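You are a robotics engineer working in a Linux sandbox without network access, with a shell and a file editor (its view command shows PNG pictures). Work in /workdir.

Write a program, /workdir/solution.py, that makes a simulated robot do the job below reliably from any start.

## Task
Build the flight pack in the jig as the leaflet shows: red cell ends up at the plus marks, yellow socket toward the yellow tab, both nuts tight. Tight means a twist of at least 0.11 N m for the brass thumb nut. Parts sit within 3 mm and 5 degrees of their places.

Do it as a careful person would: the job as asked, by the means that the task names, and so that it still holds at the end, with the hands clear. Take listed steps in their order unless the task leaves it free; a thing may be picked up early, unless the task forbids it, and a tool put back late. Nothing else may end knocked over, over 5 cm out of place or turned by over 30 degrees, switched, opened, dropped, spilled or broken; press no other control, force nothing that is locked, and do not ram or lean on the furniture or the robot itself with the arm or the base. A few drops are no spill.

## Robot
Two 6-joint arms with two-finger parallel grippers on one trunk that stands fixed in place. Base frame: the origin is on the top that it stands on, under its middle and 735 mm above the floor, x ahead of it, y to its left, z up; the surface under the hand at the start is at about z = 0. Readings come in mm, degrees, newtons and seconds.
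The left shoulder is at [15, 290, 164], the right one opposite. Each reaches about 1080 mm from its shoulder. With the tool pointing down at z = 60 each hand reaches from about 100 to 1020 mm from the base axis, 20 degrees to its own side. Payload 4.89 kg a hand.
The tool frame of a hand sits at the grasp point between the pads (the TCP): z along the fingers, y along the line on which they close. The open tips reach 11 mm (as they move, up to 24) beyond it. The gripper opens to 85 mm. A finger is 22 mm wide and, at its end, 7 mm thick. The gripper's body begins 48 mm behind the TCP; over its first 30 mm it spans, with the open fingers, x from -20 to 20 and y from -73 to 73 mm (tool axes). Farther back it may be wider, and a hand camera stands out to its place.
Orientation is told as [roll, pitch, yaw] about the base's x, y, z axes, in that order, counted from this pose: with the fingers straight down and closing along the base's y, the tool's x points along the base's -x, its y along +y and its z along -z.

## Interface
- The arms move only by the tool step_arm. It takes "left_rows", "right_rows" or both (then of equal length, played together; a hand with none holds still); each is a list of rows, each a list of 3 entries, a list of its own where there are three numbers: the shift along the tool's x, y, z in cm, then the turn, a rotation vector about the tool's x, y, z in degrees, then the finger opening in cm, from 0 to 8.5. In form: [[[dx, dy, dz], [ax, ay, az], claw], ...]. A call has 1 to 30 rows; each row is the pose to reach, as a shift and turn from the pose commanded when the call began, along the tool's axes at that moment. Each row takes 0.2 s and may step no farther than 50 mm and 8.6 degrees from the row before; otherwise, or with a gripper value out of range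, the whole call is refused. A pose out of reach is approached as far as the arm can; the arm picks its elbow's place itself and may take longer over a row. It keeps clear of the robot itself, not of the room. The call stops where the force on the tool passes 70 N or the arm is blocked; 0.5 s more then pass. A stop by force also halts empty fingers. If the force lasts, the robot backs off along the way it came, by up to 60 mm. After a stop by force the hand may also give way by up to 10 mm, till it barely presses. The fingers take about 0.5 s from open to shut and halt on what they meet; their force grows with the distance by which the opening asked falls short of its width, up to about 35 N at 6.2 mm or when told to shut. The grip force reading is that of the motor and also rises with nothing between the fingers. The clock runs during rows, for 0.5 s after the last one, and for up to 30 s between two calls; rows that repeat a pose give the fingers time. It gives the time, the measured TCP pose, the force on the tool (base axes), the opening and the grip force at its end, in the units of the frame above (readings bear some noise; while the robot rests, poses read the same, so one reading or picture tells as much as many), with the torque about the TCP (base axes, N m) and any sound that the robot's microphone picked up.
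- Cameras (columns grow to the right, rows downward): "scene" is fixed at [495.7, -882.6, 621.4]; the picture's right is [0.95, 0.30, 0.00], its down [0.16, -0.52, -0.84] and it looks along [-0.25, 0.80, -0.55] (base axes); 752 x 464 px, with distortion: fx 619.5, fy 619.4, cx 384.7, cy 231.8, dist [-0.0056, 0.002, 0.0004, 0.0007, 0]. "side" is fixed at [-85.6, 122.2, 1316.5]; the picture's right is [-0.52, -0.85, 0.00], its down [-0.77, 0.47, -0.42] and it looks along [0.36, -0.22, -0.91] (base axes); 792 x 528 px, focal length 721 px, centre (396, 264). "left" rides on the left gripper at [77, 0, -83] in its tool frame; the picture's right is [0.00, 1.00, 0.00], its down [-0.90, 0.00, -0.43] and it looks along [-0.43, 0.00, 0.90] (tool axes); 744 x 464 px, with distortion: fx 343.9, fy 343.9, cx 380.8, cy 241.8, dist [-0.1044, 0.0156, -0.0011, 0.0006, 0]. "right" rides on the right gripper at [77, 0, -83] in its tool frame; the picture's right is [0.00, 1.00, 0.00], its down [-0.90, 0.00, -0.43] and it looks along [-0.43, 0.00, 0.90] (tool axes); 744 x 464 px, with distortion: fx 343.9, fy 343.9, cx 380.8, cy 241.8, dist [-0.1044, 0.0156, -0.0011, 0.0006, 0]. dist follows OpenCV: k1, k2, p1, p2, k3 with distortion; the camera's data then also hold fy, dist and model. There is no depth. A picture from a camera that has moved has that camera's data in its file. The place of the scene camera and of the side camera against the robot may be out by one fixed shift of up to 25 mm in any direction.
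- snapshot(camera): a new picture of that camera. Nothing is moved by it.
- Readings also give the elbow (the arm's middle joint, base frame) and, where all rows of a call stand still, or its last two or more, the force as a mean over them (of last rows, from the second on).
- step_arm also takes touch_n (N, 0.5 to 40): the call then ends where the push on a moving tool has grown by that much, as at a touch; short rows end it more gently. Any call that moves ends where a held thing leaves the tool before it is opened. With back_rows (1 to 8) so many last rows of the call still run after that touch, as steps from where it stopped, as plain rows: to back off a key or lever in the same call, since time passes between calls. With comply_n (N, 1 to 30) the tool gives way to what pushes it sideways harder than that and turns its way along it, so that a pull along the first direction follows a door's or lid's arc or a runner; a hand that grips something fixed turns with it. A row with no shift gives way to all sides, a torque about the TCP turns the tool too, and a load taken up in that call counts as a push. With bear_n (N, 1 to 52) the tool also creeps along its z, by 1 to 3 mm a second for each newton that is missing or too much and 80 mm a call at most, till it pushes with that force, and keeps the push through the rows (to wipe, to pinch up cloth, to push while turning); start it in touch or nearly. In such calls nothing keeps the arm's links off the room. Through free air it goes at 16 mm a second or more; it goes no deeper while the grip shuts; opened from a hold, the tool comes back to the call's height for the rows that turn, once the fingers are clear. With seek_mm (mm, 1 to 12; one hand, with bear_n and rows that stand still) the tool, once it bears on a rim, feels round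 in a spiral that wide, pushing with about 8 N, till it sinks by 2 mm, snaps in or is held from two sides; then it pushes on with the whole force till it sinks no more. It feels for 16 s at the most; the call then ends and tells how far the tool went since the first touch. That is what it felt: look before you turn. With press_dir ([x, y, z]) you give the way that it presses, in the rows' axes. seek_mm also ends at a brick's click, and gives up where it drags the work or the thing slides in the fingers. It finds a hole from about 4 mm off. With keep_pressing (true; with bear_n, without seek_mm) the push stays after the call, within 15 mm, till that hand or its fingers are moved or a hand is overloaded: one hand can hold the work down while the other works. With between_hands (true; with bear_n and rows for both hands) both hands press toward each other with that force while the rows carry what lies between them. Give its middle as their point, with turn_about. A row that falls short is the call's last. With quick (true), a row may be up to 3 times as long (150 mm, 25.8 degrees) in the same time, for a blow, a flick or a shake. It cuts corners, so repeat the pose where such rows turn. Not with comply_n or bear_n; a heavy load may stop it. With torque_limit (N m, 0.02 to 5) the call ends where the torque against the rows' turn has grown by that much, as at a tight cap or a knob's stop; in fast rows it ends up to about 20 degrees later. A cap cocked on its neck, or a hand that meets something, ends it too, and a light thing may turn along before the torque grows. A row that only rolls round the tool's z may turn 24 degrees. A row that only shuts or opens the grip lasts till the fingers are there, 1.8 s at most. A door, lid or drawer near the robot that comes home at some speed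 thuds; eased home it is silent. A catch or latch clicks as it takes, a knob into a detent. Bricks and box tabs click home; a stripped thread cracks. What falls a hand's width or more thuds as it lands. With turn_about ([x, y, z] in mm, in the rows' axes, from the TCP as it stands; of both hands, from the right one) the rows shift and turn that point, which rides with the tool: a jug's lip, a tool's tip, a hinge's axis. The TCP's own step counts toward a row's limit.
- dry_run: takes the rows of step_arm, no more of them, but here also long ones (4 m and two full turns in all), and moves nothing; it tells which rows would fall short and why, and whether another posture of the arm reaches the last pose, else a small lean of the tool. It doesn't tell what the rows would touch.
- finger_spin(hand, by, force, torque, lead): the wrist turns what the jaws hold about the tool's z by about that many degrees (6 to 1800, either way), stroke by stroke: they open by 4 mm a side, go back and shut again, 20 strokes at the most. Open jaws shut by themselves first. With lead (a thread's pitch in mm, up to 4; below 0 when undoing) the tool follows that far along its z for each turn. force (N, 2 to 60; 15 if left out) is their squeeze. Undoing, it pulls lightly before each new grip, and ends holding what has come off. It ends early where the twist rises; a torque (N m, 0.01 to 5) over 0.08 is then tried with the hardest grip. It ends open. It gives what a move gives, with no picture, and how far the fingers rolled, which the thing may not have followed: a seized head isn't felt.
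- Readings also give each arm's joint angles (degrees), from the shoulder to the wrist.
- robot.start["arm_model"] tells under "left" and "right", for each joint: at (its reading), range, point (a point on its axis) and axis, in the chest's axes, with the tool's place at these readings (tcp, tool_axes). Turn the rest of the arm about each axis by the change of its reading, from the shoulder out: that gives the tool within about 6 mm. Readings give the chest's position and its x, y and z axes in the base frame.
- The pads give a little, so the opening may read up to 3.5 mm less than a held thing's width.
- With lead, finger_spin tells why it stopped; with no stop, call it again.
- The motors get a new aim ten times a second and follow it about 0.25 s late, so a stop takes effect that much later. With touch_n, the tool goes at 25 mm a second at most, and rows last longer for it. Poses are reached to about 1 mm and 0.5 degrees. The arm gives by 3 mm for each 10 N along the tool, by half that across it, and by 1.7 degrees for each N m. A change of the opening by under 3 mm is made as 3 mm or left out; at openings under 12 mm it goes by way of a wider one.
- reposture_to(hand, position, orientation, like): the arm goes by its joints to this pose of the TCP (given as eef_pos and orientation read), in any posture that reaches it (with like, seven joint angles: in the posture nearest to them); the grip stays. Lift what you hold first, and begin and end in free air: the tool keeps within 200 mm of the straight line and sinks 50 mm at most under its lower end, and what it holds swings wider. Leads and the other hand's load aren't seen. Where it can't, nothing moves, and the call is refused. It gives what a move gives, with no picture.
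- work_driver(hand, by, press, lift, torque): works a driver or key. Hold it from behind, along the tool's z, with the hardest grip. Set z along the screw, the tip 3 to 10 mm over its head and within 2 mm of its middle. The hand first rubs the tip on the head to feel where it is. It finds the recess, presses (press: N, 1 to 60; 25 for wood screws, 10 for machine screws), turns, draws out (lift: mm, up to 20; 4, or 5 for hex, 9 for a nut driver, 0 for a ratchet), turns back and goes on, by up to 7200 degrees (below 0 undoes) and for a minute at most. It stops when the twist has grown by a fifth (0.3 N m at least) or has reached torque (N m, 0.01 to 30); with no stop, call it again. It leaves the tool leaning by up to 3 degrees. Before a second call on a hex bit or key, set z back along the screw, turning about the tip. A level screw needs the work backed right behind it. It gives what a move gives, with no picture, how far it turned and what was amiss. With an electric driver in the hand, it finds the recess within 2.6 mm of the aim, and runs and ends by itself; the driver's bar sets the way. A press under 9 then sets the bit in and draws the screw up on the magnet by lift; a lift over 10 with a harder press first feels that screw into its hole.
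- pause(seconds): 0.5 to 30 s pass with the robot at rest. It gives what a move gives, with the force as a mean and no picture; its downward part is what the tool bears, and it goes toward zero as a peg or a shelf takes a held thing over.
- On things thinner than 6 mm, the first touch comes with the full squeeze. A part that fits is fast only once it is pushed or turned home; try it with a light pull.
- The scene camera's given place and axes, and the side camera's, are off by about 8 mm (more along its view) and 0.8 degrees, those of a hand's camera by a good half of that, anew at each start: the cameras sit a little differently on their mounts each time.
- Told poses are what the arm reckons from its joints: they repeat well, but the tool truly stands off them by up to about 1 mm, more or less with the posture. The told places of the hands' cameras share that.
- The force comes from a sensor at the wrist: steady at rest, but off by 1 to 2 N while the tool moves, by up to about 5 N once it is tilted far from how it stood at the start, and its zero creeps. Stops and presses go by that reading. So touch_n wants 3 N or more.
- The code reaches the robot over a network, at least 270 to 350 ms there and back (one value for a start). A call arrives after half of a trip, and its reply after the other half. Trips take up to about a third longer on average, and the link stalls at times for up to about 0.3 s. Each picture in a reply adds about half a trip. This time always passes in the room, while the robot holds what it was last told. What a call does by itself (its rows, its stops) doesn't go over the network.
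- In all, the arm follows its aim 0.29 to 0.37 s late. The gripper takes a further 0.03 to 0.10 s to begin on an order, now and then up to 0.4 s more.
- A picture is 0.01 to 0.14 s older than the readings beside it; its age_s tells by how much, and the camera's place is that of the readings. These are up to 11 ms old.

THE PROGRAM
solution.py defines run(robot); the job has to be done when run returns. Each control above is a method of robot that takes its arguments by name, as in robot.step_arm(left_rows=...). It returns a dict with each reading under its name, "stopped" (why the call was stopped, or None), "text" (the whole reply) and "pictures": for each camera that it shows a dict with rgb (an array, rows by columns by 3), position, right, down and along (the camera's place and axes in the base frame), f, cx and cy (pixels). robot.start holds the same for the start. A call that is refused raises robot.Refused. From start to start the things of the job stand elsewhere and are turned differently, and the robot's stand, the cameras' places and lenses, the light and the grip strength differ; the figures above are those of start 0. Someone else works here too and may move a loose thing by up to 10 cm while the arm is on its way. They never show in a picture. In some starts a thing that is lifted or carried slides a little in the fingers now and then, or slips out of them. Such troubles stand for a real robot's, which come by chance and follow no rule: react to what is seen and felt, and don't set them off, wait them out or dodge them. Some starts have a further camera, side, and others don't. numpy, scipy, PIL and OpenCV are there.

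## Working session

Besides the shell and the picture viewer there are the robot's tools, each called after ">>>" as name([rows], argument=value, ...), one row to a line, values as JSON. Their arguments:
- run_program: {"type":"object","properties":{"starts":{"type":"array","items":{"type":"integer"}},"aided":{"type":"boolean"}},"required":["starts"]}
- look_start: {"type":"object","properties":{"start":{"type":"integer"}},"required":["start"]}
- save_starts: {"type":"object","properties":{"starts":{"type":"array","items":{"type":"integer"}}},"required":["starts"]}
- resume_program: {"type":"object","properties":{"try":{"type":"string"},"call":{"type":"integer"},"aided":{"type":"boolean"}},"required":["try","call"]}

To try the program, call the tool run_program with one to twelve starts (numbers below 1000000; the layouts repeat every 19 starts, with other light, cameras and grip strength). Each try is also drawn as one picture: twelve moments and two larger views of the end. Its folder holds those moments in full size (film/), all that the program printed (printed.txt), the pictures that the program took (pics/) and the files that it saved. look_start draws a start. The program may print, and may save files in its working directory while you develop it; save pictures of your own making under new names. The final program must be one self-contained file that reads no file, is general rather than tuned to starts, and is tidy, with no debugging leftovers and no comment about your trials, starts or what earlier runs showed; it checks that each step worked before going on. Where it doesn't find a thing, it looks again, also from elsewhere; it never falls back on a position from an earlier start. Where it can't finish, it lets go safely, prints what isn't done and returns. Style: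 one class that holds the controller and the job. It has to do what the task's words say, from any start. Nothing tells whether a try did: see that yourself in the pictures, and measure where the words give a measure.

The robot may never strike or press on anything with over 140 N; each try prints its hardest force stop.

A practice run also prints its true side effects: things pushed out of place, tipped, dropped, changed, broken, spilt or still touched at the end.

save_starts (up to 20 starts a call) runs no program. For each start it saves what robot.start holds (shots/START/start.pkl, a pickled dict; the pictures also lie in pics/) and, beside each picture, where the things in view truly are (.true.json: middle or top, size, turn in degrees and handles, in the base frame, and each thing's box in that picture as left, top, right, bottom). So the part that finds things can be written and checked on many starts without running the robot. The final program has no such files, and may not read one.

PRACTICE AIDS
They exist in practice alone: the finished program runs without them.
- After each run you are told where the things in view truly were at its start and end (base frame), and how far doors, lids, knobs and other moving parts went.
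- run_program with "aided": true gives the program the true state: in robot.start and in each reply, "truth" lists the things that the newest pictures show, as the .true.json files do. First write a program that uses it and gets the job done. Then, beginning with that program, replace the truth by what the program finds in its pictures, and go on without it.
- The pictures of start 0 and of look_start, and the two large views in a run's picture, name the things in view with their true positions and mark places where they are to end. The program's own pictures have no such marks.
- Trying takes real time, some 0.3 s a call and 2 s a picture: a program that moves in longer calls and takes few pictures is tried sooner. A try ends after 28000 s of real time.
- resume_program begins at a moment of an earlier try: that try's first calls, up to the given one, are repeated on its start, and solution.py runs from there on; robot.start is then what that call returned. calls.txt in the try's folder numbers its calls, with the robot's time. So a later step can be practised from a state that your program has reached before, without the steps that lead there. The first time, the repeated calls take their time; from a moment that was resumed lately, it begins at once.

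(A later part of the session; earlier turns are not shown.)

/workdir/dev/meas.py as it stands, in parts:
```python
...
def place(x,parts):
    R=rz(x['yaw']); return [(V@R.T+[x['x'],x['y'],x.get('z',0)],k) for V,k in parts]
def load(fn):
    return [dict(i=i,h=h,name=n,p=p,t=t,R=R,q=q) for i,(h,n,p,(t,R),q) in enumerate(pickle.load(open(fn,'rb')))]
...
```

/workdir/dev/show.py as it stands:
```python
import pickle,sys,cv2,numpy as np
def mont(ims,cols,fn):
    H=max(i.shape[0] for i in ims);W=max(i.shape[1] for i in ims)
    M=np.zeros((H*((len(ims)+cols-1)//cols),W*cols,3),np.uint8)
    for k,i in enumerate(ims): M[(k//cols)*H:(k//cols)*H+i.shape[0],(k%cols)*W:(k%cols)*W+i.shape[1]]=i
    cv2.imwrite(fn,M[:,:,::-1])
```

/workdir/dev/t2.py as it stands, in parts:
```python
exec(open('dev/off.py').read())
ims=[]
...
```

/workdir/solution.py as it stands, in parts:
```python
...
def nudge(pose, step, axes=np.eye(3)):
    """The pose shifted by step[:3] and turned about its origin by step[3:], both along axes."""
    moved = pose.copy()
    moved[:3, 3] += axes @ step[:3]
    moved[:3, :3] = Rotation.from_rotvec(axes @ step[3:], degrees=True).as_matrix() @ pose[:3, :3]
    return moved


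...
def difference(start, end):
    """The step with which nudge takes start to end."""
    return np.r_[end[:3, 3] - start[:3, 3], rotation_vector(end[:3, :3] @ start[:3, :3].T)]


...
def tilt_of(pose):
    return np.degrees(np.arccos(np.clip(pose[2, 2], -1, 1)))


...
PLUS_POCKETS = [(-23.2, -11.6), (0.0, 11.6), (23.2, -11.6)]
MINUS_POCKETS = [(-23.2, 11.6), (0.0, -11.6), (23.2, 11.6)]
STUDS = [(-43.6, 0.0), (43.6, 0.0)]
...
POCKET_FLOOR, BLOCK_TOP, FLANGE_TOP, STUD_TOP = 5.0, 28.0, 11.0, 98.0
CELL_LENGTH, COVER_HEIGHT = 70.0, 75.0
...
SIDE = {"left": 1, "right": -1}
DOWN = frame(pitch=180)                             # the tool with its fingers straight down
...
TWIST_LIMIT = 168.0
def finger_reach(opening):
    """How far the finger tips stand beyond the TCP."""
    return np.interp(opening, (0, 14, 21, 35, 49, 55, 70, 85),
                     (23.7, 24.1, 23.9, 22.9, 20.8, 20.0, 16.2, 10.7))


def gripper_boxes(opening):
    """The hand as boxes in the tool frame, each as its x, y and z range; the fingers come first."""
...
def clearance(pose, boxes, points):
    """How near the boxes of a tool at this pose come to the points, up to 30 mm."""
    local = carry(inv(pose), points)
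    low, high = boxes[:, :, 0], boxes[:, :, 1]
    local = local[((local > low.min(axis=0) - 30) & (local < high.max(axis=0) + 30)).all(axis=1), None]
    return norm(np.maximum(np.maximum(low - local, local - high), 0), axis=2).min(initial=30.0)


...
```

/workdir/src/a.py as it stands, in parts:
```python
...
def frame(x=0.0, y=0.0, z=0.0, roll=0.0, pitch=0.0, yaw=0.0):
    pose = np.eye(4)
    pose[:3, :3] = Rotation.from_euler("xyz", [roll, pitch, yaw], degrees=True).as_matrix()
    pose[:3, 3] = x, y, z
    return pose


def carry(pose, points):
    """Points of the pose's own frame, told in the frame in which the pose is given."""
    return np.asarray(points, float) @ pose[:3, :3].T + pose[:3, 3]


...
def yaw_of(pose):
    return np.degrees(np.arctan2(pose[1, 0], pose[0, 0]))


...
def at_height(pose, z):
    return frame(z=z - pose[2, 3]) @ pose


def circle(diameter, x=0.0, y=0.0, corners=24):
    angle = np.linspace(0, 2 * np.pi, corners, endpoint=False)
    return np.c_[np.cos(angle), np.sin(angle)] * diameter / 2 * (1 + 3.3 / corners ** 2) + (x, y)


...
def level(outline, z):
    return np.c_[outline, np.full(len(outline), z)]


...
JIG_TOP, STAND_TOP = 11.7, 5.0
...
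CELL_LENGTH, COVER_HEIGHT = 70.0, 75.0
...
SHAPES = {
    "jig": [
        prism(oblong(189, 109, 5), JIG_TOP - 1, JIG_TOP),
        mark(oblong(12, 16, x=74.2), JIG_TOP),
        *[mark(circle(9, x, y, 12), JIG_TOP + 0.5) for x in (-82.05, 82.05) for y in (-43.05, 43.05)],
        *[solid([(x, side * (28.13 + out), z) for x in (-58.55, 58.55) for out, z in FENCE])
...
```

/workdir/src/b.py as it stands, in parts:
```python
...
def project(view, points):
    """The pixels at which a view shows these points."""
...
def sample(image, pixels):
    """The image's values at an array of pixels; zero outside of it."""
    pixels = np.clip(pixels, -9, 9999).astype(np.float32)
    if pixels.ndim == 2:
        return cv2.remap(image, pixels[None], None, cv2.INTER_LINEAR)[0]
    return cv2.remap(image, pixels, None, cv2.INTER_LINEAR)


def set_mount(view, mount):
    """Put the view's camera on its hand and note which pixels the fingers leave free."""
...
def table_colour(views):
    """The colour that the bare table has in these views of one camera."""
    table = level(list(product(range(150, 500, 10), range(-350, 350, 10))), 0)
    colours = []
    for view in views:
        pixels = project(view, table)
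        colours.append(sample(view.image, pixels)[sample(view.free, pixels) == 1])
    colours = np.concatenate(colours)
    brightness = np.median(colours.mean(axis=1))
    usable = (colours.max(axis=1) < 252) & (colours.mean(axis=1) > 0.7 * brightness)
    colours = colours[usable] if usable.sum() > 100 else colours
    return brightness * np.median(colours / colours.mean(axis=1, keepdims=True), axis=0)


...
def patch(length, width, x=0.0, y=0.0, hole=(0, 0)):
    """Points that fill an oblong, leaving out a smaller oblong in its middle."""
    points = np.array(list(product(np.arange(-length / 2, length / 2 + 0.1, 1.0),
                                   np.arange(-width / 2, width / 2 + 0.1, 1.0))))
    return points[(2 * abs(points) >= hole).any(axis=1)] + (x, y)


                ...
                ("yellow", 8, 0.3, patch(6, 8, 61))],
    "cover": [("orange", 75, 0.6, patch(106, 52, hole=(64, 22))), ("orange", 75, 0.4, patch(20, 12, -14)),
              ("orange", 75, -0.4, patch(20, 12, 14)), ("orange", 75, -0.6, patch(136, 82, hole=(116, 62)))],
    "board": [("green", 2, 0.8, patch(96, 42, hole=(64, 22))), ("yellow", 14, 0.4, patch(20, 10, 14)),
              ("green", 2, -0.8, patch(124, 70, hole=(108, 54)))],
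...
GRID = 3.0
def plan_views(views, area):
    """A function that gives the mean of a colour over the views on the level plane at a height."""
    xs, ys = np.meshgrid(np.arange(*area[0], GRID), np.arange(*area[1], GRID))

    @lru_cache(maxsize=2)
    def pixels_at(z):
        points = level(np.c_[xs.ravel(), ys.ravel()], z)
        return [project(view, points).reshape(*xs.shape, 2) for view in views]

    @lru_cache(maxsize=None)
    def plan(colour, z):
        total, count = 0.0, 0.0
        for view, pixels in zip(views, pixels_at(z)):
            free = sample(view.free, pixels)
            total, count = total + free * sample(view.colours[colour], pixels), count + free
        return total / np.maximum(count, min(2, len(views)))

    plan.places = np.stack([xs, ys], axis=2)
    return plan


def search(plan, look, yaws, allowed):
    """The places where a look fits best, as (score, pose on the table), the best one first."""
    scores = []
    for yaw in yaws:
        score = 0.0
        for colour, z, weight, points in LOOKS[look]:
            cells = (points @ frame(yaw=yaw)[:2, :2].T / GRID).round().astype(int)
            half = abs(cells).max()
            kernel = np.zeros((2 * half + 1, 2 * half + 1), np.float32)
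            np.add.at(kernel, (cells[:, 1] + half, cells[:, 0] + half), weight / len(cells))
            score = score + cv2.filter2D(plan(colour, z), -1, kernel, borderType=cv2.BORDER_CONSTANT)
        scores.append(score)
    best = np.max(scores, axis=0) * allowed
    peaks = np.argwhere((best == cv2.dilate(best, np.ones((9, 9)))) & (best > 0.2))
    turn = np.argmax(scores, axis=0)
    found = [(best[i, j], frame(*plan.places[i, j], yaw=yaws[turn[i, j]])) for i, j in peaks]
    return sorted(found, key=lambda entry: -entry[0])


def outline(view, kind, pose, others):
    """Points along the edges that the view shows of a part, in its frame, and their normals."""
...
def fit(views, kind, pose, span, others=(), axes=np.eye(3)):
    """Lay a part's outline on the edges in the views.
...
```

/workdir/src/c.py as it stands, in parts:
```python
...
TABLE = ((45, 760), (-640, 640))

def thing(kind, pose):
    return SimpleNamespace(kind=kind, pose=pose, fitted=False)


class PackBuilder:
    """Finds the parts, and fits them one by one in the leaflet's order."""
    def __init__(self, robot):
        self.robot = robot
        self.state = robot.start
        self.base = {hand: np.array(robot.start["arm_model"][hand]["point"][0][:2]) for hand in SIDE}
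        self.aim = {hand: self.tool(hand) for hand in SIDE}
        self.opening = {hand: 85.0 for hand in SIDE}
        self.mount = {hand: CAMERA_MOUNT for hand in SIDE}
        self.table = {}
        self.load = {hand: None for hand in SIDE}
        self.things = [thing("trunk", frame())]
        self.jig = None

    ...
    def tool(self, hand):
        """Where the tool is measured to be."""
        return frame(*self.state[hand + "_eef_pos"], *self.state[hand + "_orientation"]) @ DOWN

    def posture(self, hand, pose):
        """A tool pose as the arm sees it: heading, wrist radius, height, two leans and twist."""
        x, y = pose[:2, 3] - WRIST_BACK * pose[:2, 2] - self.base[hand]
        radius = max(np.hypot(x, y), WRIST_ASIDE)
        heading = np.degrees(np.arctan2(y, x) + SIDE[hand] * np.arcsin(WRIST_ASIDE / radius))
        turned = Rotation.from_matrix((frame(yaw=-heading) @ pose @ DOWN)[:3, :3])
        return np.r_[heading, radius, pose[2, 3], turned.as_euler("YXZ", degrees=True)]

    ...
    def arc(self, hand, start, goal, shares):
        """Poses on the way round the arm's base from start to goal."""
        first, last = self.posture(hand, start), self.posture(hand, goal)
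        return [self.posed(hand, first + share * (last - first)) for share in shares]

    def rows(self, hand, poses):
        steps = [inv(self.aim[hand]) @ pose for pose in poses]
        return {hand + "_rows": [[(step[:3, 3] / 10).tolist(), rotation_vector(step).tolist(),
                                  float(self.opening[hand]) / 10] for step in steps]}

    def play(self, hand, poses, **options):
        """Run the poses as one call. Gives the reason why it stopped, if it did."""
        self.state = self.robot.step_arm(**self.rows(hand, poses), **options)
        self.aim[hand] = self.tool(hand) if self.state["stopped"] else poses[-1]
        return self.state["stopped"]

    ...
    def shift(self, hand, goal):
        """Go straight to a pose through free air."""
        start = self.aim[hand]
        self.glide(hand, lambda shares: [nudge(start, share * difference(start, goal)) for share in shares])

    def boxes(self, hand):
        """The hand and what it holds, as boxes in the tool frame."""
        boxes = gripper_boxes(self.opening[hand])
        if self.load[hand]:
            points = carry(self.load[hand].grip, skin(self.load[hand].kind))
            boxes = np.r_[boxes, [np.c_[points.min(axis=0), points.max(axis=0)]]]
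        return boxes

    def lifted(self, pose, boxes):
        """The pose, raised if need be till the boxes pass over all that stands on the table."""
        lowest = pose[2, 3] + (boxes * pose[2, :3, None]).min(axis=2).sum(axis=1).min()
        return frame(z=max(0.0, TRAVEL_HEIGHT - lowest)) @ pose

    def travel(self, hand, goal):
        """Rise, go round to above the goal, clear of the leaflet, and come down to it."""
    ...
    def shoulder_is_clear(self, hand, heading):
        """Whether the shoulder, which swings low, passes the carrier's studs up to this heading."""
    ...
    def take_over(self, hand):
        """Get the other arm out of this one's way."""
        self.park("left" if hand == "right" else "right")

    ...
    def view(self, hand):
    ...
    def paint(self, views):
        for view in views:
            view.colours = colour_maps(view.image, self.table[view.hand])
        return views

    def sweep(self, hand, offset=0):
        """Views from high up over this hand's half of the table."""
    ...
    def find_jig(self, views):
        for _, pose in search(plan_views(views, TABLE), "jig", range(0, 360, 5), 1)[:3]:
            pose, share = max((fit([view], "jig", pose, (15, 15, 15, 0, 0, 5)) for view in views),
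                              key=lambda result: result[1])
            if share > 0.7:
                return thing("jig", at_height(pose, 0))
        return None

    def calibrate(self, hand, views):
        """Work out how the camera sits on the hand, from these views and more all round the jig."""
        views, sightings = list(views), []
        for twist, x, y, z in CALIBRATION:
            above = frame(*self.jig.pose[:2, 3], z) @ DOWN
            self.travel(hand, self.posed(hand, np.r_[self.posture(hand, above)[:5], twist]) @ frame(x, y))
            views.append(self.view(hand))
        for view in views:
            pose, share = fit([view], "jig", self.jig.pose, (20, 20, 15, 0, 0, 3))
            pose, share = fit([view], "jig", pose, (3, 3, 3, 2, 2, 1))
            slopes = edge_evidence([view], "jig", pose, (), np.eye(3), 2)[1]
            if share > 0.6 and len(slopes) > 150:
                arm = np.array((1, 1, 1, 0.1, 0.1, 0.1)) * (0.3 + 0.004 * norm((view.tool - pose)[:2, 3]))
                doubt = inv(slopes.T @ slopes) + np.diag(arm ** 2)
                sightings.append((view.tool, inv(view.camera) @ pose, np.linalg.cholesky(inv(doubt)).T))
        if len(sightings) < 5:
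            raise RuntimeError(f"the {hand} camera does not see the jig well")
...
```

```bash
cd /workdir; sed -i 's/(20, 20, 15, 0, 0, 3)/(20, 20, 22, 0, 0, 3)/; s/(15, 15, 15, 0, 0, 5)/(15, 15, 22, 0, 0, 5)/' src/c.py
cat > src/d.py <<'EOF'

    def vacant(self, places, things):
        """Which of the places on the table none of these things stands on."""
        free = np.ones(places.shape[:-1], bool)
        for one in things:
            edges = ConvexHull(self.points([one])[:, :2]).equations
            free &= (places @ edges[:, :2].T + edges[:, 2]).max(axis=-1) > 4
        return free

    def floor_at(self, pose):
        """The height of what a part at this place stands on."""
        for kind, top in (("stand", STAND_TOP), ("jig", JIG_TOP)):
            if not self.vacant(pose[None, :2, 3], [one for one in self.things if one.kind == kind])[0]:
                return top
        return 0.0

    def redness(self, views, pose, z):
        """How red the views show the end of a cell, at this height in the cell's frame."""
        points = carry(pose, level(circle(15), z))
        pixels = [project(view, points) for view in views]
        free = np.array([sample(view.free, at) for view, at in zip(views, pixels)])
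        red = np.array([sample(view.colours["red"], at) for view, at in zip(views, pixels)])
        return (free * red).sum() / max(free.sum(), 1)

    def identify(self, views, look, pose):
        """The thing that a look found at this place, if its outline shows there too."""
        kind, others = look, self.things
        if look == "leaflet":
            return thing(kind, pose)
        if look == "upright":
            pose = at_height(pose, self.floor_at(pose))
            kind = "plus" if self.redness(views, pose, 69) > 0.3 else "minus"
        elif look == "lying":
            kind, pose = "plus", pose @ frame(-CELL_LENGTH / 2, 0, 10.5, pitch=90)
        turn = 0 if look in ("upright", "nut") else 6
        pose, share = fit(views, kind, pose, (6, 6, 0, 0, 0, turn), others)
        self.note('identify', look, kind, pose[:3, 3], yaw_of(pose), share)
        return thing(kind, pose) if share > 0.45 else None

    def discover(self, views):
        """Find all that is not yet part of the pack."""
        self.things = [one for one in self.things if one.fitted]
        plan = plan_views(views, TABLE)
        for look, yaws, kinds, total in SEARCHES:
            under = ("stand",) if look == "upright" else ()
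            free = self.vacant(plan.places, [one for one in self.things if one.kind not in under])
            for score, pose in search(plan, look, yaws, free)[:total + 3]:
                self.note('score', look, float(score))
                taken = [one for one in self.things if one.kind not in under]
                if sum(one.kind in kinds for one in self.things) < total \
                        and self.vacant(pose[None, :2, 3], taken)[0]:
                    self.things += filter(None, [self.identify(views, look, pose)])
EOF
python3 - <<'EOF'
s=open('src/c.py').read()
s=s.replace('''def thing(kind, pose):
    return SimpleNamespace(kind=kind, pose=pose, fitted=False)''','''ALL_ROUND, CELLS = range(0, 360, 6), ("plus", "minus")
SEARCHES = [("leaflet", range(-42, 43, 3), ("leaflet",), 1), ("stand", range(0, 180, 6), ("stand",), 1),
            ("carrier", ALL_ROUND, ("carrier",), 1), ("cover", ALL_ROUND, ("cover",), 1),
            ("board", ALL_ROUND, ("board",), 1), ("upright", [0], CELLS, 6),
            ("lying", ALL_ROUND, CELLS, 6), ("nut", [0], ("nut",), 2)]


def thing(kind, pose, fitted=False):
    return SimpleNamespace(kind=kind, pose=pose, fitted=fitted)''').replace('thing("trunk", frame())','thing("trunk", frame(), True)').replace('thing("jig", at_height(pose, 0))','thing("jig", at_height(pose, 0), True)')
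open('src/c.py','w').write(s)
EOF
cat > dev/off.py <<'EOF'
import sys,pickle,time,glob;sys.path.insert(0,'dev')
exec(''.join(open(f).read() for f in sorted(glob.glob('src/?.py'))))
from show import mont
np.set_printoptions(precision=2,suppress=True,linewidth=160)
LOG=[]
PackBuilder.note=lambda s,*a: LOG.append(' '.join(str(round(float(x),2) if isinstance(x,float) else x) for x in a))
def mk(h,tool,opening,lens,im,mount):
    v=SimpleNamespace(hand=h,tool=tool,opening=opening,lens=lens,image=im.astype(np.float32)); set_mount(v,mount); return v
def builder(fn):
    d=pickle.load(open(fn,'rb')); b=PackBuilder(SimpleNamespace(start=pickle.load(open('shots/0/start.pkl','rb'))))
    b.mount=d['mount']; b.table=d['table']; b.jig=thing('jig',d['jig'],True); b.things.append(b.jig)
    return b,b.paint([mk(*v,b.mount[v[0]]) for v in d['views']]),d['truth']
def overlay(v,items,zoom=1,size=None,others=()):
    uv=np.concatenate([project(v,carry(p,outline(v,k,p,others)[0])) for k,p in items]); im=(255*(v.image/255)**.75).astype(np.uint8)
    if size is None or not len(uv): M=np.array([[1.,0,0],[0,1,0]]); size=size or im.shape[1::-1]; zoom=1
    else:
        c=(uv.min(0)+uv.max(0))/2; zoom=zoom or min(5,.8*min(np.array(size)/(np.ptp(uv,axis=0)+1))); M=np.array([[zoom,0,size[0]/2-zoom*c[0]],[0,zoom,size[1]/2-zoom*c[1]]])
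    im=cv2.warpAffine(im,M,size,flags=cv2.INTER_CUBIC)
    for u in uv: cv2.circle(im,tuple(np.round(M@[*u,1]).astype(int)),1 if zoom>1.5 else 0,(255,0,255),-1)
    return im
NAME={'carrier':'carrier','board':'board','cover':'cover','plus':'lithium','minus':'lithium','nut':'nut','leaflet':'leaflet','stand':'stand'}
MID={'carrier':(5.5,0,49),'board':(0,0,8),'cover':(0,0,38),'plus':(0,0,35),'minus':(0,0,35),'nut':(0,0,9),'leaflet':(96,0,133),'stand':(0,0,12)}
def compare(things,truth):
    o=[]
    for t in things:
        if t.kind not in NAME: continue
        c=carry(t.pose,MID[t.kind]); T=[x for x in truth if NAME[t.kind] in x['name']]
        if not T: o.append(t.kind+'?'); continue
        x=min(T,key=lambda x:norm(x['centre']-c)); e=norm(x['centre']-c); dy=(yaw_of(t.pose)-x['yaw']-(90 if t.kind=='leaflet' else 0)+180)%360-180
        if t.kind=='stand': dy=(dy+90)%180-90
        o.append(f"{t.kind[:4]}:{e:.0f}"+(f"/{dy:.0f}" if t.kind not in('plus','minus','nut') else '')+('!POL' if t.kind in CELLS and (x['tilt']==180)!=(t.kind=='minus') else ''))
    return ' '.join(o)
EOF
cat > dev/t3.py <<'EOF'
exec(open('dev/off.py').read())
for fn in sys.argv[1:]:
    b,V,truth=builder(fn+'/survey.pkl'); t=time.time(); LOG.clear(); b.discover(V)
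    print(fn[-8:],len(b.things)-2,compare(b.things,truth),round(time.time()-t))
    o={}
    for l in LOG:
        w=l.split()
        if w[0]=='score': o.setdefault(w[1],[]).append(w[2])
        else: o[w[1]][-1]+='('+w[-1]+')'
    print('     ',' | '.join(k[:4]+' '+' '.join(v) for k,v in o.items()).replace('0.','.'))
EOF
python3 dev/t3.py runs/009_start*
```

```text
9_start0 12 leaf:6/-2 stan:0/-0 carr:1/-0 boar:1/0 plus:1 plus:1 plus:1 minu:1 minu:1 minu:0 nut:1 nut:1 25
      leaf 1.06 .56 .55 .5 | stan .71(.6) | carr .75(.75) .49 .44 .44 | cove .56(.45) .56(.34) .53(.43) .52(.33) | boar 1.06(.86) .34 .34 .3 | upri .79(.72) .79(.78) .77(.75) .73(.62) .72(.59) .68(.57) .43 .2 | lyin .51 .45 .31 .29 .27 | nut .98(.87) .85(.87) .32 .32 .26
9_start1 12 leaf:6/1 stan:1/0 carr:0/-0 boar:1/-0 plus:1 plus:1 minu:2 minu:2 minu:1 plus:1 nut:1 nut:1 23
      leaf 1.02 .77 .51 .5 | stan .77(.62) | carr .56(.7) .44 .44 .43 | cove .56(.29) .55(.26) .47(.15) .44(.12) | boar 1.1(.8) .32 .32 .32 | upri .8(.71) .8(.68) .75(.64) .73(.56) .66(.65) .62(.25) .48(.26) | lyin .91(.73) .47 .39 .28 .25 .2 | nut .94(.76) .83(.74) .31 .24
_start11 12 leaf:6/-2 stan:1/0 carr:1/1 boar:0/0 plus:1 minu:0 minu:0 minu:1 plus:1 plus:1 nut:1 nut:0 24
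      leaf 1.08 .79 .53 .52 | stan .74(.64) | carr .71(.65) .45 .45 .45 | cove .6(.31) .6(.32) .59(.24) .55(.35) | boar 1.08(.82) .32 .3 .3 | upri .82(.76) .76(.67) .72(.59) .7(.66) .56(.3) .55(.34) .47(.27) | lyin .89(.83) .88(.84) .49 .29 .2 | nut .92(.81) .82(.79)
_start12 13 leaf:2/-3 stand? carr:0/0 cove:1/0 boar:1/1 plus:0 minu:0 minu:3 minu:0 plus:1 plus:1 nut:0 nut:1 25
      leaf 1.04 .6 .51 .48 | stan .79(.71) | carr .63(.86) .46 .45 .42 | cove .61(.93) .6 .6 .58 | boar .89(.88) .62 .32 .31 | upri .82(.87) .69(.77) .63(.48) .62(.64) .46(.27) .45(.25) .43(.21) .32(.23) .29(.22) | lyin 1.0(.85) .99(.86) .5 .3 .29 .26 .25 .25 .2 | nut .94(.88) .88(.9) .23
_start14 12 leaf:5/-3 stan:0/0 carr:1/-0 boar:0/-0 minu:1 plus:1 plus:1 plus:1 minu:0 minu:0 nut:0 nut:1 22
      leaf 1.05 .75 .58 .53 | stan .72(.61) | carr .77(.74) .47 .47 .46 | cove .5(.38) .49(.35) .49(.16) .48(.42) | boar 1.08(.76) .74 .33 .29 | upri .84(.6) .83(.61) .81(.7) .8(.72) .78(.66) .77(.61) .32 .28 | lyin .56 .55 .43 .36 .33 .25 .24 .22 .22 | nut .92(.76) .81(.85) .38 .31 .21
_start15 13 leaf:4/-4 stan:0/0 carr:0/0 cove:1/0 boar:0/-0 plus:1 plus:1 plus:1 minu:1 minu:1 minu:1 nut:1 nut:1 18
      leaf 1.03 .62 .56 .51 | stan .77(.6) | carr .69(.74) .54 .5 .48 | cove .57(.7) .56 .54 .54 | boar 1.06(.8) .36 .36 .34 | upri .82(.69) .8(.69) .79(.69) .78(.56) .76(.6) .74(.63) .47 .36 .21 | lyin .46 .44 .34 .34 .31 .28 .27 | nut 1.03(.81) .87(.79) .39
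_start17 13 leaf:5/-3 stan:1/-0 carr:1/0 cove:0/-0 boar:0/0 minu:1 plus:1 plus:1 minu:0 minu:1 plus:1 nut:0 nut:1 22
      leaf 1.05 .65 .52 .49 | stan .71(.61) | carr .77(.79) .48 .45 .43 | cove .63(.85) .58 .58 .57 | boar 1.12(.86) .32 .32 .28 | upri .78(.58) .77(.66) .76(.73) .7(.58) .67(.63) .6(.29) .48(.25) .22(.26) | lyin .9(.79) .37 .35 .26 | nut .92(.81) .74(.8)
_start18 13 leaf:7/-3 stand? carr:1/1 cove:1/-0 boar:0/-0 plus:1 plus:0 plus:1 minu:1 minu:2 minu:3 nut:1 nut:0 25
      leaf 1.06 .8 .52 .52 | stan .75(.58) | carr .71(.74) .48 .46 .46 | cove .58(.32) .55(.3) .55(.25) .55(.76) | boar .95(.73) .3 .3 .27 | upri .82(.61) .82(.62) .81(.61) .79(.61) .76(.51) .72(.54) .38 .31 | lyin .52 .46 .45 .33 .31 .3 .27 .2 | nut .87(.63) .78(.8)
9_start2 12 leaf:3/-3 stand? carr:0/-0 boar:1/0 minu:2 plus:0 plus:2 plus:1 minu:2 minu:2 nut:1 nut:1 25
      leaf 1.03 .49 .47 .46 | stan .68(.63) | carr .74(.75) .5 .49 .49 | cove .58(.41) .58(.32) .54(.2) .54(.19) | boar .92(.84) .62 .3 .3 | upri .86(.71) .81(.71) .8(.85) .79(.77) .79(.74) .77(.78) .35 .31 | lyin .51 .5 .38 .33 .31 .3 .26 .24 | nut .9(.76) .9(.74) .23
```

```bash
cd /workdir; python3 - <<'EOF'
s=open('src/b.py').read()
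a=s.index('    @lru_cache(maxsize=2)'); b=s.index('    @lru_cache(maxsize=None)\n    def plan(')
s=s[:a]+s[b:]
s=s.replace('''        for view, pixels in zip(views, pixels_at(z)):
            free = sample(view.free, pixels)
            total, count = total + free * sample(view.colours[colour], pixels), count + free
''','''        for view in views:
            lens = view.lens
            to_camera = (inv(view.camera) @ frame(xs[0, 0], ys[0, 0], z))[:3, [0, 1, 3]] * (GRID, GRID, 1)
            matrix = np.array([(lens["f"], 0, lens["cx"]), (0, lens["fy"], lens["cy"]), (0, 0, 1)])
            pixels = cv2.initUndistortRectifyMap(matrix, np.array(lens["dist"], float), inv(to_camera),
                                                 np.eye(3), xs.shape[::-1], cv2.CV_32FC2)[0]
            free = sample(view.free, pixels)
            total, count = total + free * sample(view.colours[colour], pixels), count + free
''')
a=s.index('    "cover": [("orange", 75'); b=s.index('    "board": [("green"')
s=s[:a]+'''    "cover": [("orange", 75, 0.5, patch(106, 52, hole=(64, 22))), ("orange", 3, 0.5, patch(106, 52, hole=(86, 32))),
              ("orange", 75, -0.5, patch(130, 76, hole=(114, 60))), ("orange", 3, -0.5, patch(130, 76, hole=(114, 60))),
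              ("dark", 75, 0.3, patch(24, 14, 14)), ("dark", 75, -0.3, patch(24, 14, -14))],
'''+s[b:]
s=s.replace('(best > 0.2))','(best > 0.35))')
open('src/b.py','w').write(s)
s=open('src/d.py').read()
s=s.replace('''        if look == "leaflet":
            return thing(kind, pose)
''','''        if look == "leaflet":
            return thing(kind, fit(views, kind, pose, (8, 15, 0, 0, 0, 5), others)[0])
''')
s=s.replace('''        pose, share = fit(views, kind, pose, (6, 6, 0, 0, 0, turn), others)
''','''        pose, share = fit(views, kind, pose, (8, 8, 0, 0, 0, turn), others)
''')
s=s.replace('''            edges = ConvexHull(self.points([one])[:, :2]).equations
''','''            corners = carry(one.pose, np.concatenate([piece.corners for piece in SHAPES[one.kind]]))
            edges = ConvexHull(corners[:, :2]).equations
''')
open('src/d.py','w').write(s)
EOF
python3 dev/t3.py runs/009_start* | cut -c1-330; python3 -m cProfile -s tottime dev/t3.py runs/009_start0 | head -18 | tail -12 | cut -c1-150
```

```text
9_start0 13 leaf:7/0 stan:0/-0 carr:1/-0 cove:1/-0 boar:1/0 plus:1 plus:1 plus:1 minu:1 minu:1 minu:0 nut:1 nut:1 25
      leaf 1.06 .56 .55 .5 | stan .71(.6) | carr .75(.75) .49 .44 .44 | cove .78(.91) .48 | boar 1.06(.86) | upri .79(.72) .79(.78) .77(.75) .73(.62) .72(.62) .68(.57) .43 | lyin .51 .45 | nut .98(.87) .85(.87)
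9_start1 13 leaf:3/-0 stan:1/0 carr:0/-0 cove:0/-0 boar:1/-0 plus:1 plus:1 minu:2 minu:2 minu:1 plus:1 nut:1 nut:1 22
      leaf 1.02 .77 .51 .5 | stan .77(.62) | carr .56(.7) .44 .44 .43 | cove .86(.74) .61 | boar 1.1(.81) | upri .8(.72) .8(.68) .75(.64) .73(.56) .66(.65) .62(.25) .48(.26) | lyin .91(.73) .47 .39 | nut .94(.76) .83(.74)
_start11 13 leaf:5/0 stan:1/0 carr:1/0 cove:1/-0 boar:0/0 plus:1 minu:0 minu:0 minu:1 plus:1 plus:1 nut:1 nut:0 22
      leaf 1.08 .79 .53 .52 | stan .74(.64) | carr .71(.65) .45 .45 .45 | cove .89(.86) .62 | boar 1.08(.82) | upri .82(.76) .76(.67) .72(.58) .7(.66) .56(.29) .55(.33) .47(.25) | lyin .89(.83) .88(.84) .49 | nut .92(.81) .82(.78)
_start12 13 leaf:6/-0 stand? carr:0/0 cove:1/0 boar:1/1 plus:0 minu:0 minu:1 minu:0 plus:1 plus:1 nut:0 nut:1 20
      leaf 1.04 .6 .51 .48 | stan .79(.71) | carr .63(.86) .46 .45 .42 | cove .93(.93) .75 | boar .89(.88) .62 | upri .82(.87) .69(.77) .63(.67) .62(.64) .46(.27) .45(.25) .43(.21) | lyin 1.0(.85) .99(.86) .5 | nut .94(.88) .88(.9)
_start14 13 leaf:4/-0 stan:0/0 carr:1/-0 cove:1/0 boar:0/-0 minu:1 plus:1 plus:1 plus:1 minu:0 minu:0 nut:0 nut:1 19
      leaf 1.05 .75 .58 .53 | stan .72(.6) | carr .77(.74) .47 .47 .46 | cove .76(.82) .48 | boar 1.08(.76) .74 | upri .84(.6) .83(.61) .81(.7) .8(.72) .78(.66) .77(.61) | lyin .56 .55 .43 .36 | nut .92(.75) .81(.85) .38
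_start15 13 leaf:4/-0 stan:0/0 carr:0/0 cove:1/-0 boar:0/-0 plus:1 plus:1 plus:1 minu:1 minu:1 minu:1 nut:1 nut:1 18
      leaf 1.03 .62 .56 .51 | stan .77(.59) | carr .69(.74) .54 .5 .48 | cove .81(.7) .53 | boar 1.06(.79) .36 .36 | upri .82(.69) .8(.69) .79(.69) .78(.56) .76(.61) .74(.64) .47 .36 | lyin .46 .44 | nut 1.03(.81) .87(.79) .39
_start17 13 leaf:5/-0 stan:1/-0 carr:1/0 cove:0/-0 boar:0/0 minu:1 plus:1 plus:1 minu:0 minu:1 plus:1 nut:0 nut:1 24
      leaf 1.05 .65 .52 .49 | stan .71(.61) | carr .77(.79) .48 .45 .43 | cove .85(.85) .56 | boar 1.12(.86) | upri .78(.57) .77(.66) .76(.72) .7(.58) .67(.62) .6(.29) .48(.31) | lyin .9(.78) .37 .35 | nut .92(.8) .74(.8)
_start18 13 leaf:6/-0 stand? carr:1/1 cove:1/-0 boar:0/-0 plus:1 plus:0 plus:1 minu:1 minu:2 minu:3 nut:1 nut:0 24
      leaf 1.06 .8 .52 .52 | stan .75(.57) | carr .71(.74) .48 .46 .46 | cove .88(.76) .62 | boar .95(.73) | upri .82(.62) .82(.62) .81(.61) .79(.61) .76(.51) .72(.54) .38 | lyin .52 .46 .45 | nut .87(.62) .78(.8)
9_start2 13 leaf:6/-0 stand? carr:0/-0 cove:0/-0 boar:1/0 minu:2 plus:0 plus:2 plus:1 minu:2 minu:2 nut:1 nut:1 25
      leaf 1.03 .49 .47 .46 | stan .68(.63) | carr .74(.75) .5 .49 .49 | cove .86(.9) .66 | boar .92(.84) .62 | upri .86(.7) .81(.71) .8(.85) .79(.77) .79(.73) .77(.78) | lyin .51 .5 .38 | nut .9(.76) .9(.74)
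   ncalls  tottime  percall  cumtime  percall filename:lineno(function)
     1111   16.557    0.015   16.557    0.015 {filter2D}
    87449    2.114    0.000    2.114    0.000 {method 'reduce' of 'numpy.ufunc' objects}
    17212    2.103    0.000    2.914    0.000 <string>:97(hides)
     2564    1.794    0.001    1.794    0.001 {remap}
      936    1.082    0.001    8.216    0.009 <string>:352(outline)
       29    0.824    0.028    1.651    0.057 <string>:674(vacant)
     8852    0.785    0.000    1.888    0.000 <string>:212(project)
       13    0.771    0.059   11.326    0.871 <string>:419(fit)
        8    0.709    0.089   21.756    2.720 <string>:333(search)
    18845    0.673    0.000    0.907    0.000 _index_tricks_impl.py:344(__getitem__)
    26456    0.616    0.000    1.233    0.000 _linalg.py:557(inv)
```

```bash
cd /workdir; python3 - <<'EOF'
s=open('src/c.py').read()
s=s.replace('''

def thing(kind''','''
# How each part is held: its width there, how far along its x, and the height of the finger tips.
HOLDS = {"carrier": (49.0, 0.0, 13.5), "plus": (21.0, 0.0, 56.0), "minus": (21.0, 0.0, 58.0),
         "board": (13.4, 14.0, 5.0), "cover": (55.0, 0.0, 45.0), "nut": (17.5, 0.0, 7.5)}
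ROUND = ("plus", "minus", "nut")

# The leaflet's steps: the part, its seat on the carrier, how far above the seat it first meets the
# pack, and how far above it the fingers have to let go because the next cells stand in their way.
STEPS = [
    ("carrier", (0, 0, 0), 10, 0),
    *[("plus", (*PLUS_POCKETS[i], POCKET_FLOOR), BLOCK_TOP - POCKET_FLOOR, 0) for i in (1, 0, 2)],
    *[("minus", (*place, POCKET_FLOOR), BLOCK_TOP - POCKET_FLOOR, 13.5) for place in MINUS_POCKETS],
    ("board", (0, 0, POCKET_FLOOR + CELL_LENGTH), STUD_TOP - POCKET_FLOOR - CELL_LENGTH, 0),
    ("cover", (0, 0, FLANGE_TOP), STUD_TOP - FLANGE_TOP, 0),
    *[("nut", (*place, FLANGE_TOP + COVER_HEIGHT), STUD_TOP - FLANGE_TOP - COVER_HEIGHT, 0) for place in STUDS]]


def thing(kind''')
s=s.replace('''    def boxes(self, hand):''','''    def feel(self, hand, goal, force=5.0):
        """Go straight toward a pose till something is touched. Gives how far short that ends."""
        start = self.aim[hand]
        way = difference(start, goal)
        count = int(np.clip(norm(way[:3]) / 3, 2, 29))
        stopped = self.play(hand, [nudge(start, way * (i + 1) / count) for i in range(count)], touch_n=force)
        short = (goal - self.tool(hand))[:3, 3] @ way[:3] / norm(way[:3])
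        if stopped:
            self.aim[hand] = nudge(start, way * (1 - short / norm(way[:3])))
        self.note('feel', hand, float(short), stopped and stopped[:70], self.state[hand + '_ft_force'], self.state[hand + '_ft_torque'], difference(self.aim[hand], self.tool(hand)))
        return short

    def set_fingers(self, hand, opening):
        self.opening[hand] = opening
        self.play(hand, [self.aim[hand]] * 3)

    def in_reach(self, hand, goal):
        """Whether the arm can go round to above the goal and down to it."""
        boxes = self.boxes(hand)
        way = self.arc(hand, self.lifted(self.aim[hand], boxes), self.lifted(goal, boxes), np.linspace(0, 1, 9))
        return "fall short" not in self.robot.dry_run(**self.rows(hand, way + [goal]))["text"]

    def boxes(self, hand):''')
open('src/c.py','w').write(s)
EOF
cat > src/e.py <<'EOF'

    def survey(self):
        """Find the jig, calibrate both cameras on it and find the parts."""
        for hand in SIDE:
            self.shift(hand, at_height(self.aim[hand], max(self.aim[hand][2, 3], 350)))
        views = []
        for hand in SIDE:
            seen = self.sweep(hand)
            self.jig = self.jig or self.find_jig(seen)
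            views += self.calibrate(hand, seen)
        self.things.append(self.jig)
        self.discover(views)

    def others(self, part):
        return [one for one in self.things if one is not part and one is not self.load["left"] and one is not self.load["right"]]

    # ---------------------------------------------------------------------------------- planning

    def grip_for(self, kind, yaw, lean):
        """The tool's pose in the part's frame when it holds the part."""
        width, x, tips = HOLDS[kind]
        pad = 6.0
        return frame(x, 0, tips + pad, yaw=yaw) @ frame(pitch=lean) @ frame(z=finger_reach(width) - pad) @ DOWN

    def suits(self, hand, pose):
        """Whether the arm can stand like this, by its wrist's limit and its distance from its base."""
        heading, radius, _, _, _, twist = self.posture(hand, pose)
        return abs(twist) < TWIST_LIMIT and 200 < radius < 950 and self.shoulder_is_clear(hand, heading)

    def room(self, pose, opening, points):
        boxes = gripper_boxes(opening)
        lowest = pose[2, 3] + (boxes * pose[2, :3, None]).min(axis=2).sum(axis=1).min()
        return min(clearance(pose, boxes, points), lowest + 3)

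    def points_near(self, place, things):
        points = self.points(things)
        return points[norm(points[:, :2] - place[:2, 3], axis=1) < 260]

    def ways_to_seat(self, kind, seat):
        """For each hand and lean, the room there is at the seat for each way to hold the part."""
        points = self.points_near(seat, [one for one in self.things if one.fitted or one.kind == "leaflet"])
        ways = {}
        for lean, yaw in product((0, 12, -12, 24, -24), range(0, 360, 10 if kind in ROUND else 180)):
            pose = seat @ self.grip_for(kind, yaw, lean)
            room = self.room(pose, HOLDS[kind][0] + 5, points)
            for hand in SIDE:
                if room > 1 and self.suits(hand, pose) and (kind != "nut" or lean == 0):
                    cost = 30 / min(room, 6) + abs(self.posture(hand, pose)[5]) / 60
                    ways.setdefault((hand, lean), {})[yaw] = cost
        return ways

    def plan(self, parts, seat):
        """Choose among the parts, the hands and the ways to hold; the roomiest and plainest first."""
        kind = parts[0].kind
        ways, plans = self.ways_to_seat(kind, seat), []
        for part in parts:
            points = self.points_near(part.pose, self.others(part))
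            for lean, yaw in product((0, 12, -12, 24, -24), range(0, 360, 15 if kind in ROUND else 180)):
                grip = self.grip_for(kind, yaw, lean)
                hands = [hand for hand in SIDE if (hand, lean) in ways and self.suits(hand, part.pose @ grip)
                         and (kind in ROUND or yaw in ways[hand, lean])]
                for spare in (16, 8) if hands else ():
                    opening = HOLDS[kind][0] + spare
                    room = min(self.room(part.pose @ grip, opening, points), spare / 2)
                    for hand in hands if room > 1.5 else ():
                        seated = ways[hand, lean]
                        seat_yaw = min(seated, key=seated.get) if kind in ROUND else yaw
                        _, radius, _, _, _, twist = self.posture(hand, part.pose @ grip)
                        cost = (seated[seat_yaw] + 40 / room + abs(lean) / 2 + abs(twist) / 60
                                + radius / 100 + max(0, 250 - radius) / 4)
                        plans.append(SimpleNamespace(cost=cost, hand=hand, part=part, grip=grip, lean=lean,
                                                     opening=opening, turn=frame(yaw=seat_yaw - yaw)))
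        tried = []
        for plan in sorted(plans, key=lambda plan: plan.cost):
            choice = (plan.hand, id(plan.part), plan.lean)
            if tried.count(choice) < 2:
                tried.append(choice)
                self.take_over(plan.hand)
                if self.in_reach(plan.hand, plan.part.pose @ plan.grip):
                    self.note('plan', kind, plan.hand, plan.part.pose[:3, 3], 'lean', plan.lean, 'open', plan.opening, 'cost', float(plan.cost), len(tried))
                    return plan
        raise RuntimeError(f"no hand has room to take the {kind}")

    # ------------------------------------------------------------------------------------ picking

    def sight(self, hand, part, span):
        """Look at a part where it stands and correct its pose."""
        view = self.view(hand)
        turn = 0 if part.kind in ROUND and tilt_of(part.pose) < 45 else span / 2
        pose, share = fit([view], part.kind, part.pose, (span, span, 0, 0, 0, turn), self.others(part))
        self.show('sight', view, part.kind, pose, share, difference(part.pose, pose))
        if share < 0.5:
            raise RuntimeError(f"the {part.kind} is not where it was seen")
        part.pose = pose

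    def pick(self, plan):
        hand, part, width = plan.hand, plan.part, HOLDS[plan.part.kind][0]
        self.opening[hand] = plan.opening
        self.travel(hand, self.lifted(part.pose @ plan.grip, self.boxes(hand)))
        self.sight(hand, part, 8)
        if self.feel(hand, frame(z=30) @ part.pose @ plan.grip) > 2:
            raise RuntimeError(f"something is in the way to the {part.kind}")
        self.sight(hand, part, 3)
        if self.feel(hand, part.pose @ plan.grip) > 2:
            raise RuntimeError(f"something is in the way to the {part.kind}")
        self.sight(hand, part, 2)
        part.grip = inv(self.tool(hand)) @ part.pose
        self.note('grip', difference(inv(plan.grip), part.grip))
        self.set_fingers(hand, width - 8)
        self.load[hand] = part
        self.note('closed', self.state[hand + '_opening'], self.state[hand + '_finger_force'], self.state[hand + '_ft_force'])
        self.check_hold(hand)
        part.grip[1, 3] = inv(plan.grip)[1, 3]
        self.shift(hand, frame(z=12) @ self.aim[hand])

    def check_hold(self, hand):
        kind = self.load[hand].kind
        if not -4.5 < self.state[hand + "_opening"] - HOLDS[kind][0] < 2:
            raise RuntimeError(f"the {kind} is not between the fingers")

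    # ------------------------------------------------------------------------------------ fitting

    def holder(self):
        """What the next part goes onto: the carrier once that is in the jig, till then the jig."""
        return next((one for one in self.things if one.fitted and one.kind == "carrier"), self.jig)

    def seat(self, place):
        return at_height(self.holder().pose, JIG_TOP) @ frame(*place)

    def measure(self, hand):
        """Correct, from one view, where the held part is in the fingers and where the holder is."""
        self.check_hold(hand)
        part, holder, view = self.load[hand], self.holder(), self.view(hand)
        pose, share = fit([view], part.kind, view.tool @ part.grip, (5, 1, 4, 1, 4, 1), (), view.tool[:3, :3])
        self.show('held', view, part.kind, pose, share, difference(part.grip, inv(view.tool) @ pose))
        if share < 0.4:
            raise RuntimeError(f"the {part.kind} does not show in the fingers")
        part.pose, part.grip = pose, inv(view.tool) @ pose
        pose, share = fit([view], holder.kind, holder.pose, (2, 2, 0, 0, 0, 1.5), self.others(holder) + [part])
        self.show('holder', view, holder.kind, pose, share, difference(holder.pose, pose))
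        if share > 0.4:
            holder.pose = pose

    def insert(self, plan, place, entry, early):
        hand, part = plan.hand, plan.part

        def goal(z, x=0.0, y=0.0):
            return frame(x, y, z) @ self.seat(place) @ plan.turn @ inv(part.grip)

        self.travel(hand, self.lifted(goal(entry + 15), self.boxes(hand)))
        self.measure(hand)
        for x, y in ((0, 0), (0.8, 0), (-0.8, 0), (0, 0.8), (0, -0.8)):
            self.shift(hand, goal(entry + 6, x, y))
            self.measure(hand)
            self.shift(hand, goal(entry + 3, x, y))
            past = 0 if early else 2
            short = self.feel(hand, goal(early - past, x, y)) - past
            self.note('off', difference(self.seat(place) @ plan.turn, self.tool(hand) @ part.grip))
            if short < 1.5 or (part.kind in CELLS and short + early < entry - 5) or part.kind == 'nut':
                return
        raise RuntimeError(f"the {part.kind} does not go in")

    def let_go(self, hand, spare):
        part, self.load[hand] = self.load[hand], None
        self.set_fingers(hand, HOLDS[part.kind][0] + spare)
        self.shift(hand, self.lifted(frame(z=45) @ self.aim[hand], self.boxes(hand)))

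    def assemble(self, kind, place, entry, early):
        parts = [one for one in self.things if one.kind == kind and not one.fitted and tilt_of(one.pose) < 45]
        plan = self.plan(parts, frame(z=early) @ self.seat(place))
        self.pick(plan)
        self.insert(plan, place, entry, early)
        if kind == 'nut':
            self.tighten(plan.hand)
        self.let_go(plan.hand, 5 if kind in CELLS else 10)
        view = self.view(plan.hand)
        pose, share = fit([view], kind, self.seat(place), (2, 2, 5, 1, 1, 1), self.others(plan.part))
        self.show('check', view, kind, pose, share, difference(self.seat(place), pose))
        plan.part.pose, plan.part.fitted = self.seat(place), True
EOF
cat > dev/tail.py <<'EOF'


import pickle, traceback
np.set_printoptions(precision=2,suppress=True,linewidth=200)
SHOTS=[]
def _note(s,*a):
    if a[0] not in ('score','identify'): print(getattr(s,'calls',0),*[round(float(x),2) if isinstance(x,float) else x for x in a])
def _show(s,tag,v,kind,pose,share,d):
    _note(s,tag,kind,'#%d'%len(SHOTS),float(share),d)
    SHOTS.append(dict(tag=tag,kind=kind,pose=pose,share=share,view=(v.hand,v.tool,v.opening,v.lens,cv2.imencode('.png',v.image.round().astype(np.uint8))[1]),mount=s.mount[v.hand],things=[(t.kind,t.pose,t.fitted) for t in s.things]))
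PackBuilder.note=_note; PackBuilder.show=_show
class Counted:
    def __init__(s,r): s.r=r; s.start=r.start; s.Refused=r.Refused; s.n=0
    def __getattr__(s,k):
        def f(**a):
            s.n+=1; s.b.calls=s.n; return getattr(s.r,k)(**a)
        return f
def _tighten(s,hand):
    for i in range(6):
        s.state=s.robot.finger_spin(hand=hand,by=1800,force=15,torque=0.16,lead=0.8); print(s.state['text'][:600]); s.aim[hand]=s.tool(hand)
        print(s.tool(hand)[:3,3], s.state[hand+'_opening'], s.state[hand+'_joint angles'])
        if s.state['stopped']: break
PackBuilder.tighten=_tighten
def run(robot):
    r=Counted(robot); b=r.b=PackBuilder(r)
    try:
        b.survey()
        for st in STEPS:
            print('==',st[0]); b.assemble(*st)
    except Exception: traceback.print_exc()
    pickle.dump(SHOTS,open('shots.pkl','wb'))
EOF
cat > dev/mk.sh <<'EOF'
cd /workdir; cat src/?.py dev/tail.py > solution.py; python3 -c "import ast;ast.parse(open('solution.py').read())"; wc -l solution.py; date
EOF
sh dev/mk.sh
```

```text
972 solution.py
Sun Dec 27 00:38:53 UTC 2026
```

>>> run_program(starts=[0], aided=true)

```text
start 0: the program ran to its end; ended at 441 s after 211 calls; force stops 0; side effects: flight cell5 is still touched; picture: runs/010_start0/film.png
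truly, at the start (base frame, mm): black cell carrier middle [288.0, -265.0, 49.0], turned 127.0 degrees; green contact board middle [149.0, -167.0, 8.0], turned 29.0 degrees; orange pack cover middle [431.0, -348.0, 38.0], turned -137.0 degrees; green lithium cell middle [151.0, 109.0, 35.0], turned 49.0 degrees; green lithium cell middle [290.0, 135.0, 40.0], turned -40.0 degrees; green lithium cell middle [344.0, 160.0, 40.0], turned 89.0 degrees; green lithium cell middle [290.0, 83.0, 40.0], turned 60.0 degrees; green lithium cell middle [419.0, 198.0, 35.0], turned -68.0 degrees; green lithium cell middle [350.0, 83.0, 40.0], turned 160.0 degrees; brass thumb nut middle [91.0, -58.0, 9.0], turned -19.0 degrees; brass thumb nut middle [204.0, -83.0, 9.0], turned 125.0 degrees; leaflet middle [623.0, -3.0, 133.0], turned -82.0 degrees; blue cell stand middle [320.0, 135.0, 12.0], turned -90.0 degrees
truly, at the end (base frame, mm): black cell carrier middle [330.0, -106.0, 61.0], turned -90.0 degrees; green contact board middle [149.0, -167.0, 8.0], turned 29.0 degrees; orange pack cover middle [431.0, -348.0, 38.0], turned -137.0 degrees; green lithium cell middle [342.0, -100.0, 52.0], turned 44.0 degrees; green lithium cell middle [349.0, -80.0, 69.0], turned -58.0 degrees; green lithium cell middle [319.0, -77.0, 52.0], turned 39.0 degrees; green lithium cell middle [319.0, -100.0, 52.0], turned 0.0 degrees; green lithium cell middle [319.0, -124.0, 52.0], turned -150.0 degrees; green lithium cell middle [343.0, -125.0, 76.0], turned 111.0 degrees; brass thumb nut middle [91.0, -58.0, 9.0], turned -19.0 degrees; brass thumb nut middle [204.0, -83.0, 9.0], turned 125.0 degrees; blue cell stand middle [320.0, 135.0, 12.0], turned -90.0 degrees; leaflet middle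 [623.0, -3.0, 133.0], turned -82.0 degrees
   0.   -0.  ]
185 feel left 0.3 None [-1.0, 0.3, 0.3] [-0.03, -0.14, 0.03] [ 0.35 -0.26  0.3   0.01  0.22  0.  ]
186 sight minus #60 0.78 [-0.43  0.42 -0.    0.    0.   -0.  ]
186 grip [ 0.73  0.35  0.3  -0.1  -0.2   0.  ]
187 closed 20.8 34.4 [-0.4, -0.1, 0.8]
191 held minus #61 0.9 [-1.88 -0.1   1.61  0.5  -0.42 -0.  ]
191 holder carrier #62 0.67 [-0.47 -0.09  0.    0.    0.   -0.13]
193 held minus #63 0.7 [ 2.89  0.74  1.73 -0.74  4.23  0.03]
193 holder carrier #64 0.72 [0.59 0.17 0.   0.   0.   0.13]
195 feel left 7.11 stopped in row 4 (left hand): the force on the tool changed by as much [-0.8, -0.1, 1.5] [0.03, -0.11, 0.02] [-0.3  -0.27 -0.    0.05 -0.21 -0.14]
195 off [ 0.04 -0.24 20.61  0.05 -0.24 -0.16]
197 held minus #65 0.64 [-0.05  0.01 -0.28  0.05 -0.17  0.  ]
197 holder carrier #66 0.66 [-0.28 -0.38  0.   -0.    0.   -0.19]
199 feel left 7.28 stopped in row 4 (left hand): the force on the tool changed by as much [-0.6, 0.5, 0.8] [-0.06, -0.08, 0.01] [ 0.03  0.02 -0.   -0.11 -0.2   0.02]
199 off [ 1.21 -0.16 20.79 -0.12 -0.22  0.02]
201 held minus #67 0.69 [ 5.38 -0.49 -2.98  0.47  2.68  0.04]
201 holder carrier #68 0.66 [-0.05  0.62  0.   -0.    0.    0.1 ]
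203 feel left 10.43 stopped in row 3 (left hand): the force on the tool changed by as much [-0.7, 0.8, 1.6] [-0.09, -0.09, 0.01] [-0.22 -0.44 -0.    0.14  0.25 -0.13]
203 off [-1.44 -0.27 23.92  0.17  0.3  -0.16]
205 held minus #69 0.65 [-3.51  0.14  1.78 -0.16 -1.87 -0.01]
205 holder carrier #70 0.6 [ 0.47 -0.06  0.    0.    0.    0.06]
207 feel left 8.31 stopped in row 4 (left hand): the force on the tool changed by as much [-0.4, 0.1, 1.5] [-0.01, -0.07, 0.0] [-0.29 -0.45 -0.   -0.05 -0.09  0.1 ]
207 off [-0.17  0.25 21.81 -0.04 -0.1   0.12]
209 held minus #71 0.66 [-0.8   0.04  0.45 -0.08 -0.38 -0.1 ]
209 holder carrier #72 0.7 [ 0.22 -0.09  0.    0.    0.    0.53]
211 feel left 8.19 stopped in row 4 (left hand): the force on the tool changed by as much [-0.1, 0.5, 1.4] [-0.05, 0.0, 0.01] [-0.   -0.21  0.   -0.   -0.14  0.08]
211 off [ 0.2  -1.   21.69 -0.   -0.17  0.09]
Traceback (most recent call last):
  File "solution.py", line 970, in run
    print('==',st[0]); b.assemble(*st)
                       ~~~~~~~~~~^^^^^
  File "solution.py", line 934, in assemble
    self.insert(plan, place, entry, early)
    ~~~~~~~~~~~^^^^^^^^^^^^^^^^^^^^^^^^^^^
  File "solution.py", line 923, in insert
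    raise RuntimeError(f"the {part.kind} does not go in")
RuntimeError: the minus does not go in
```

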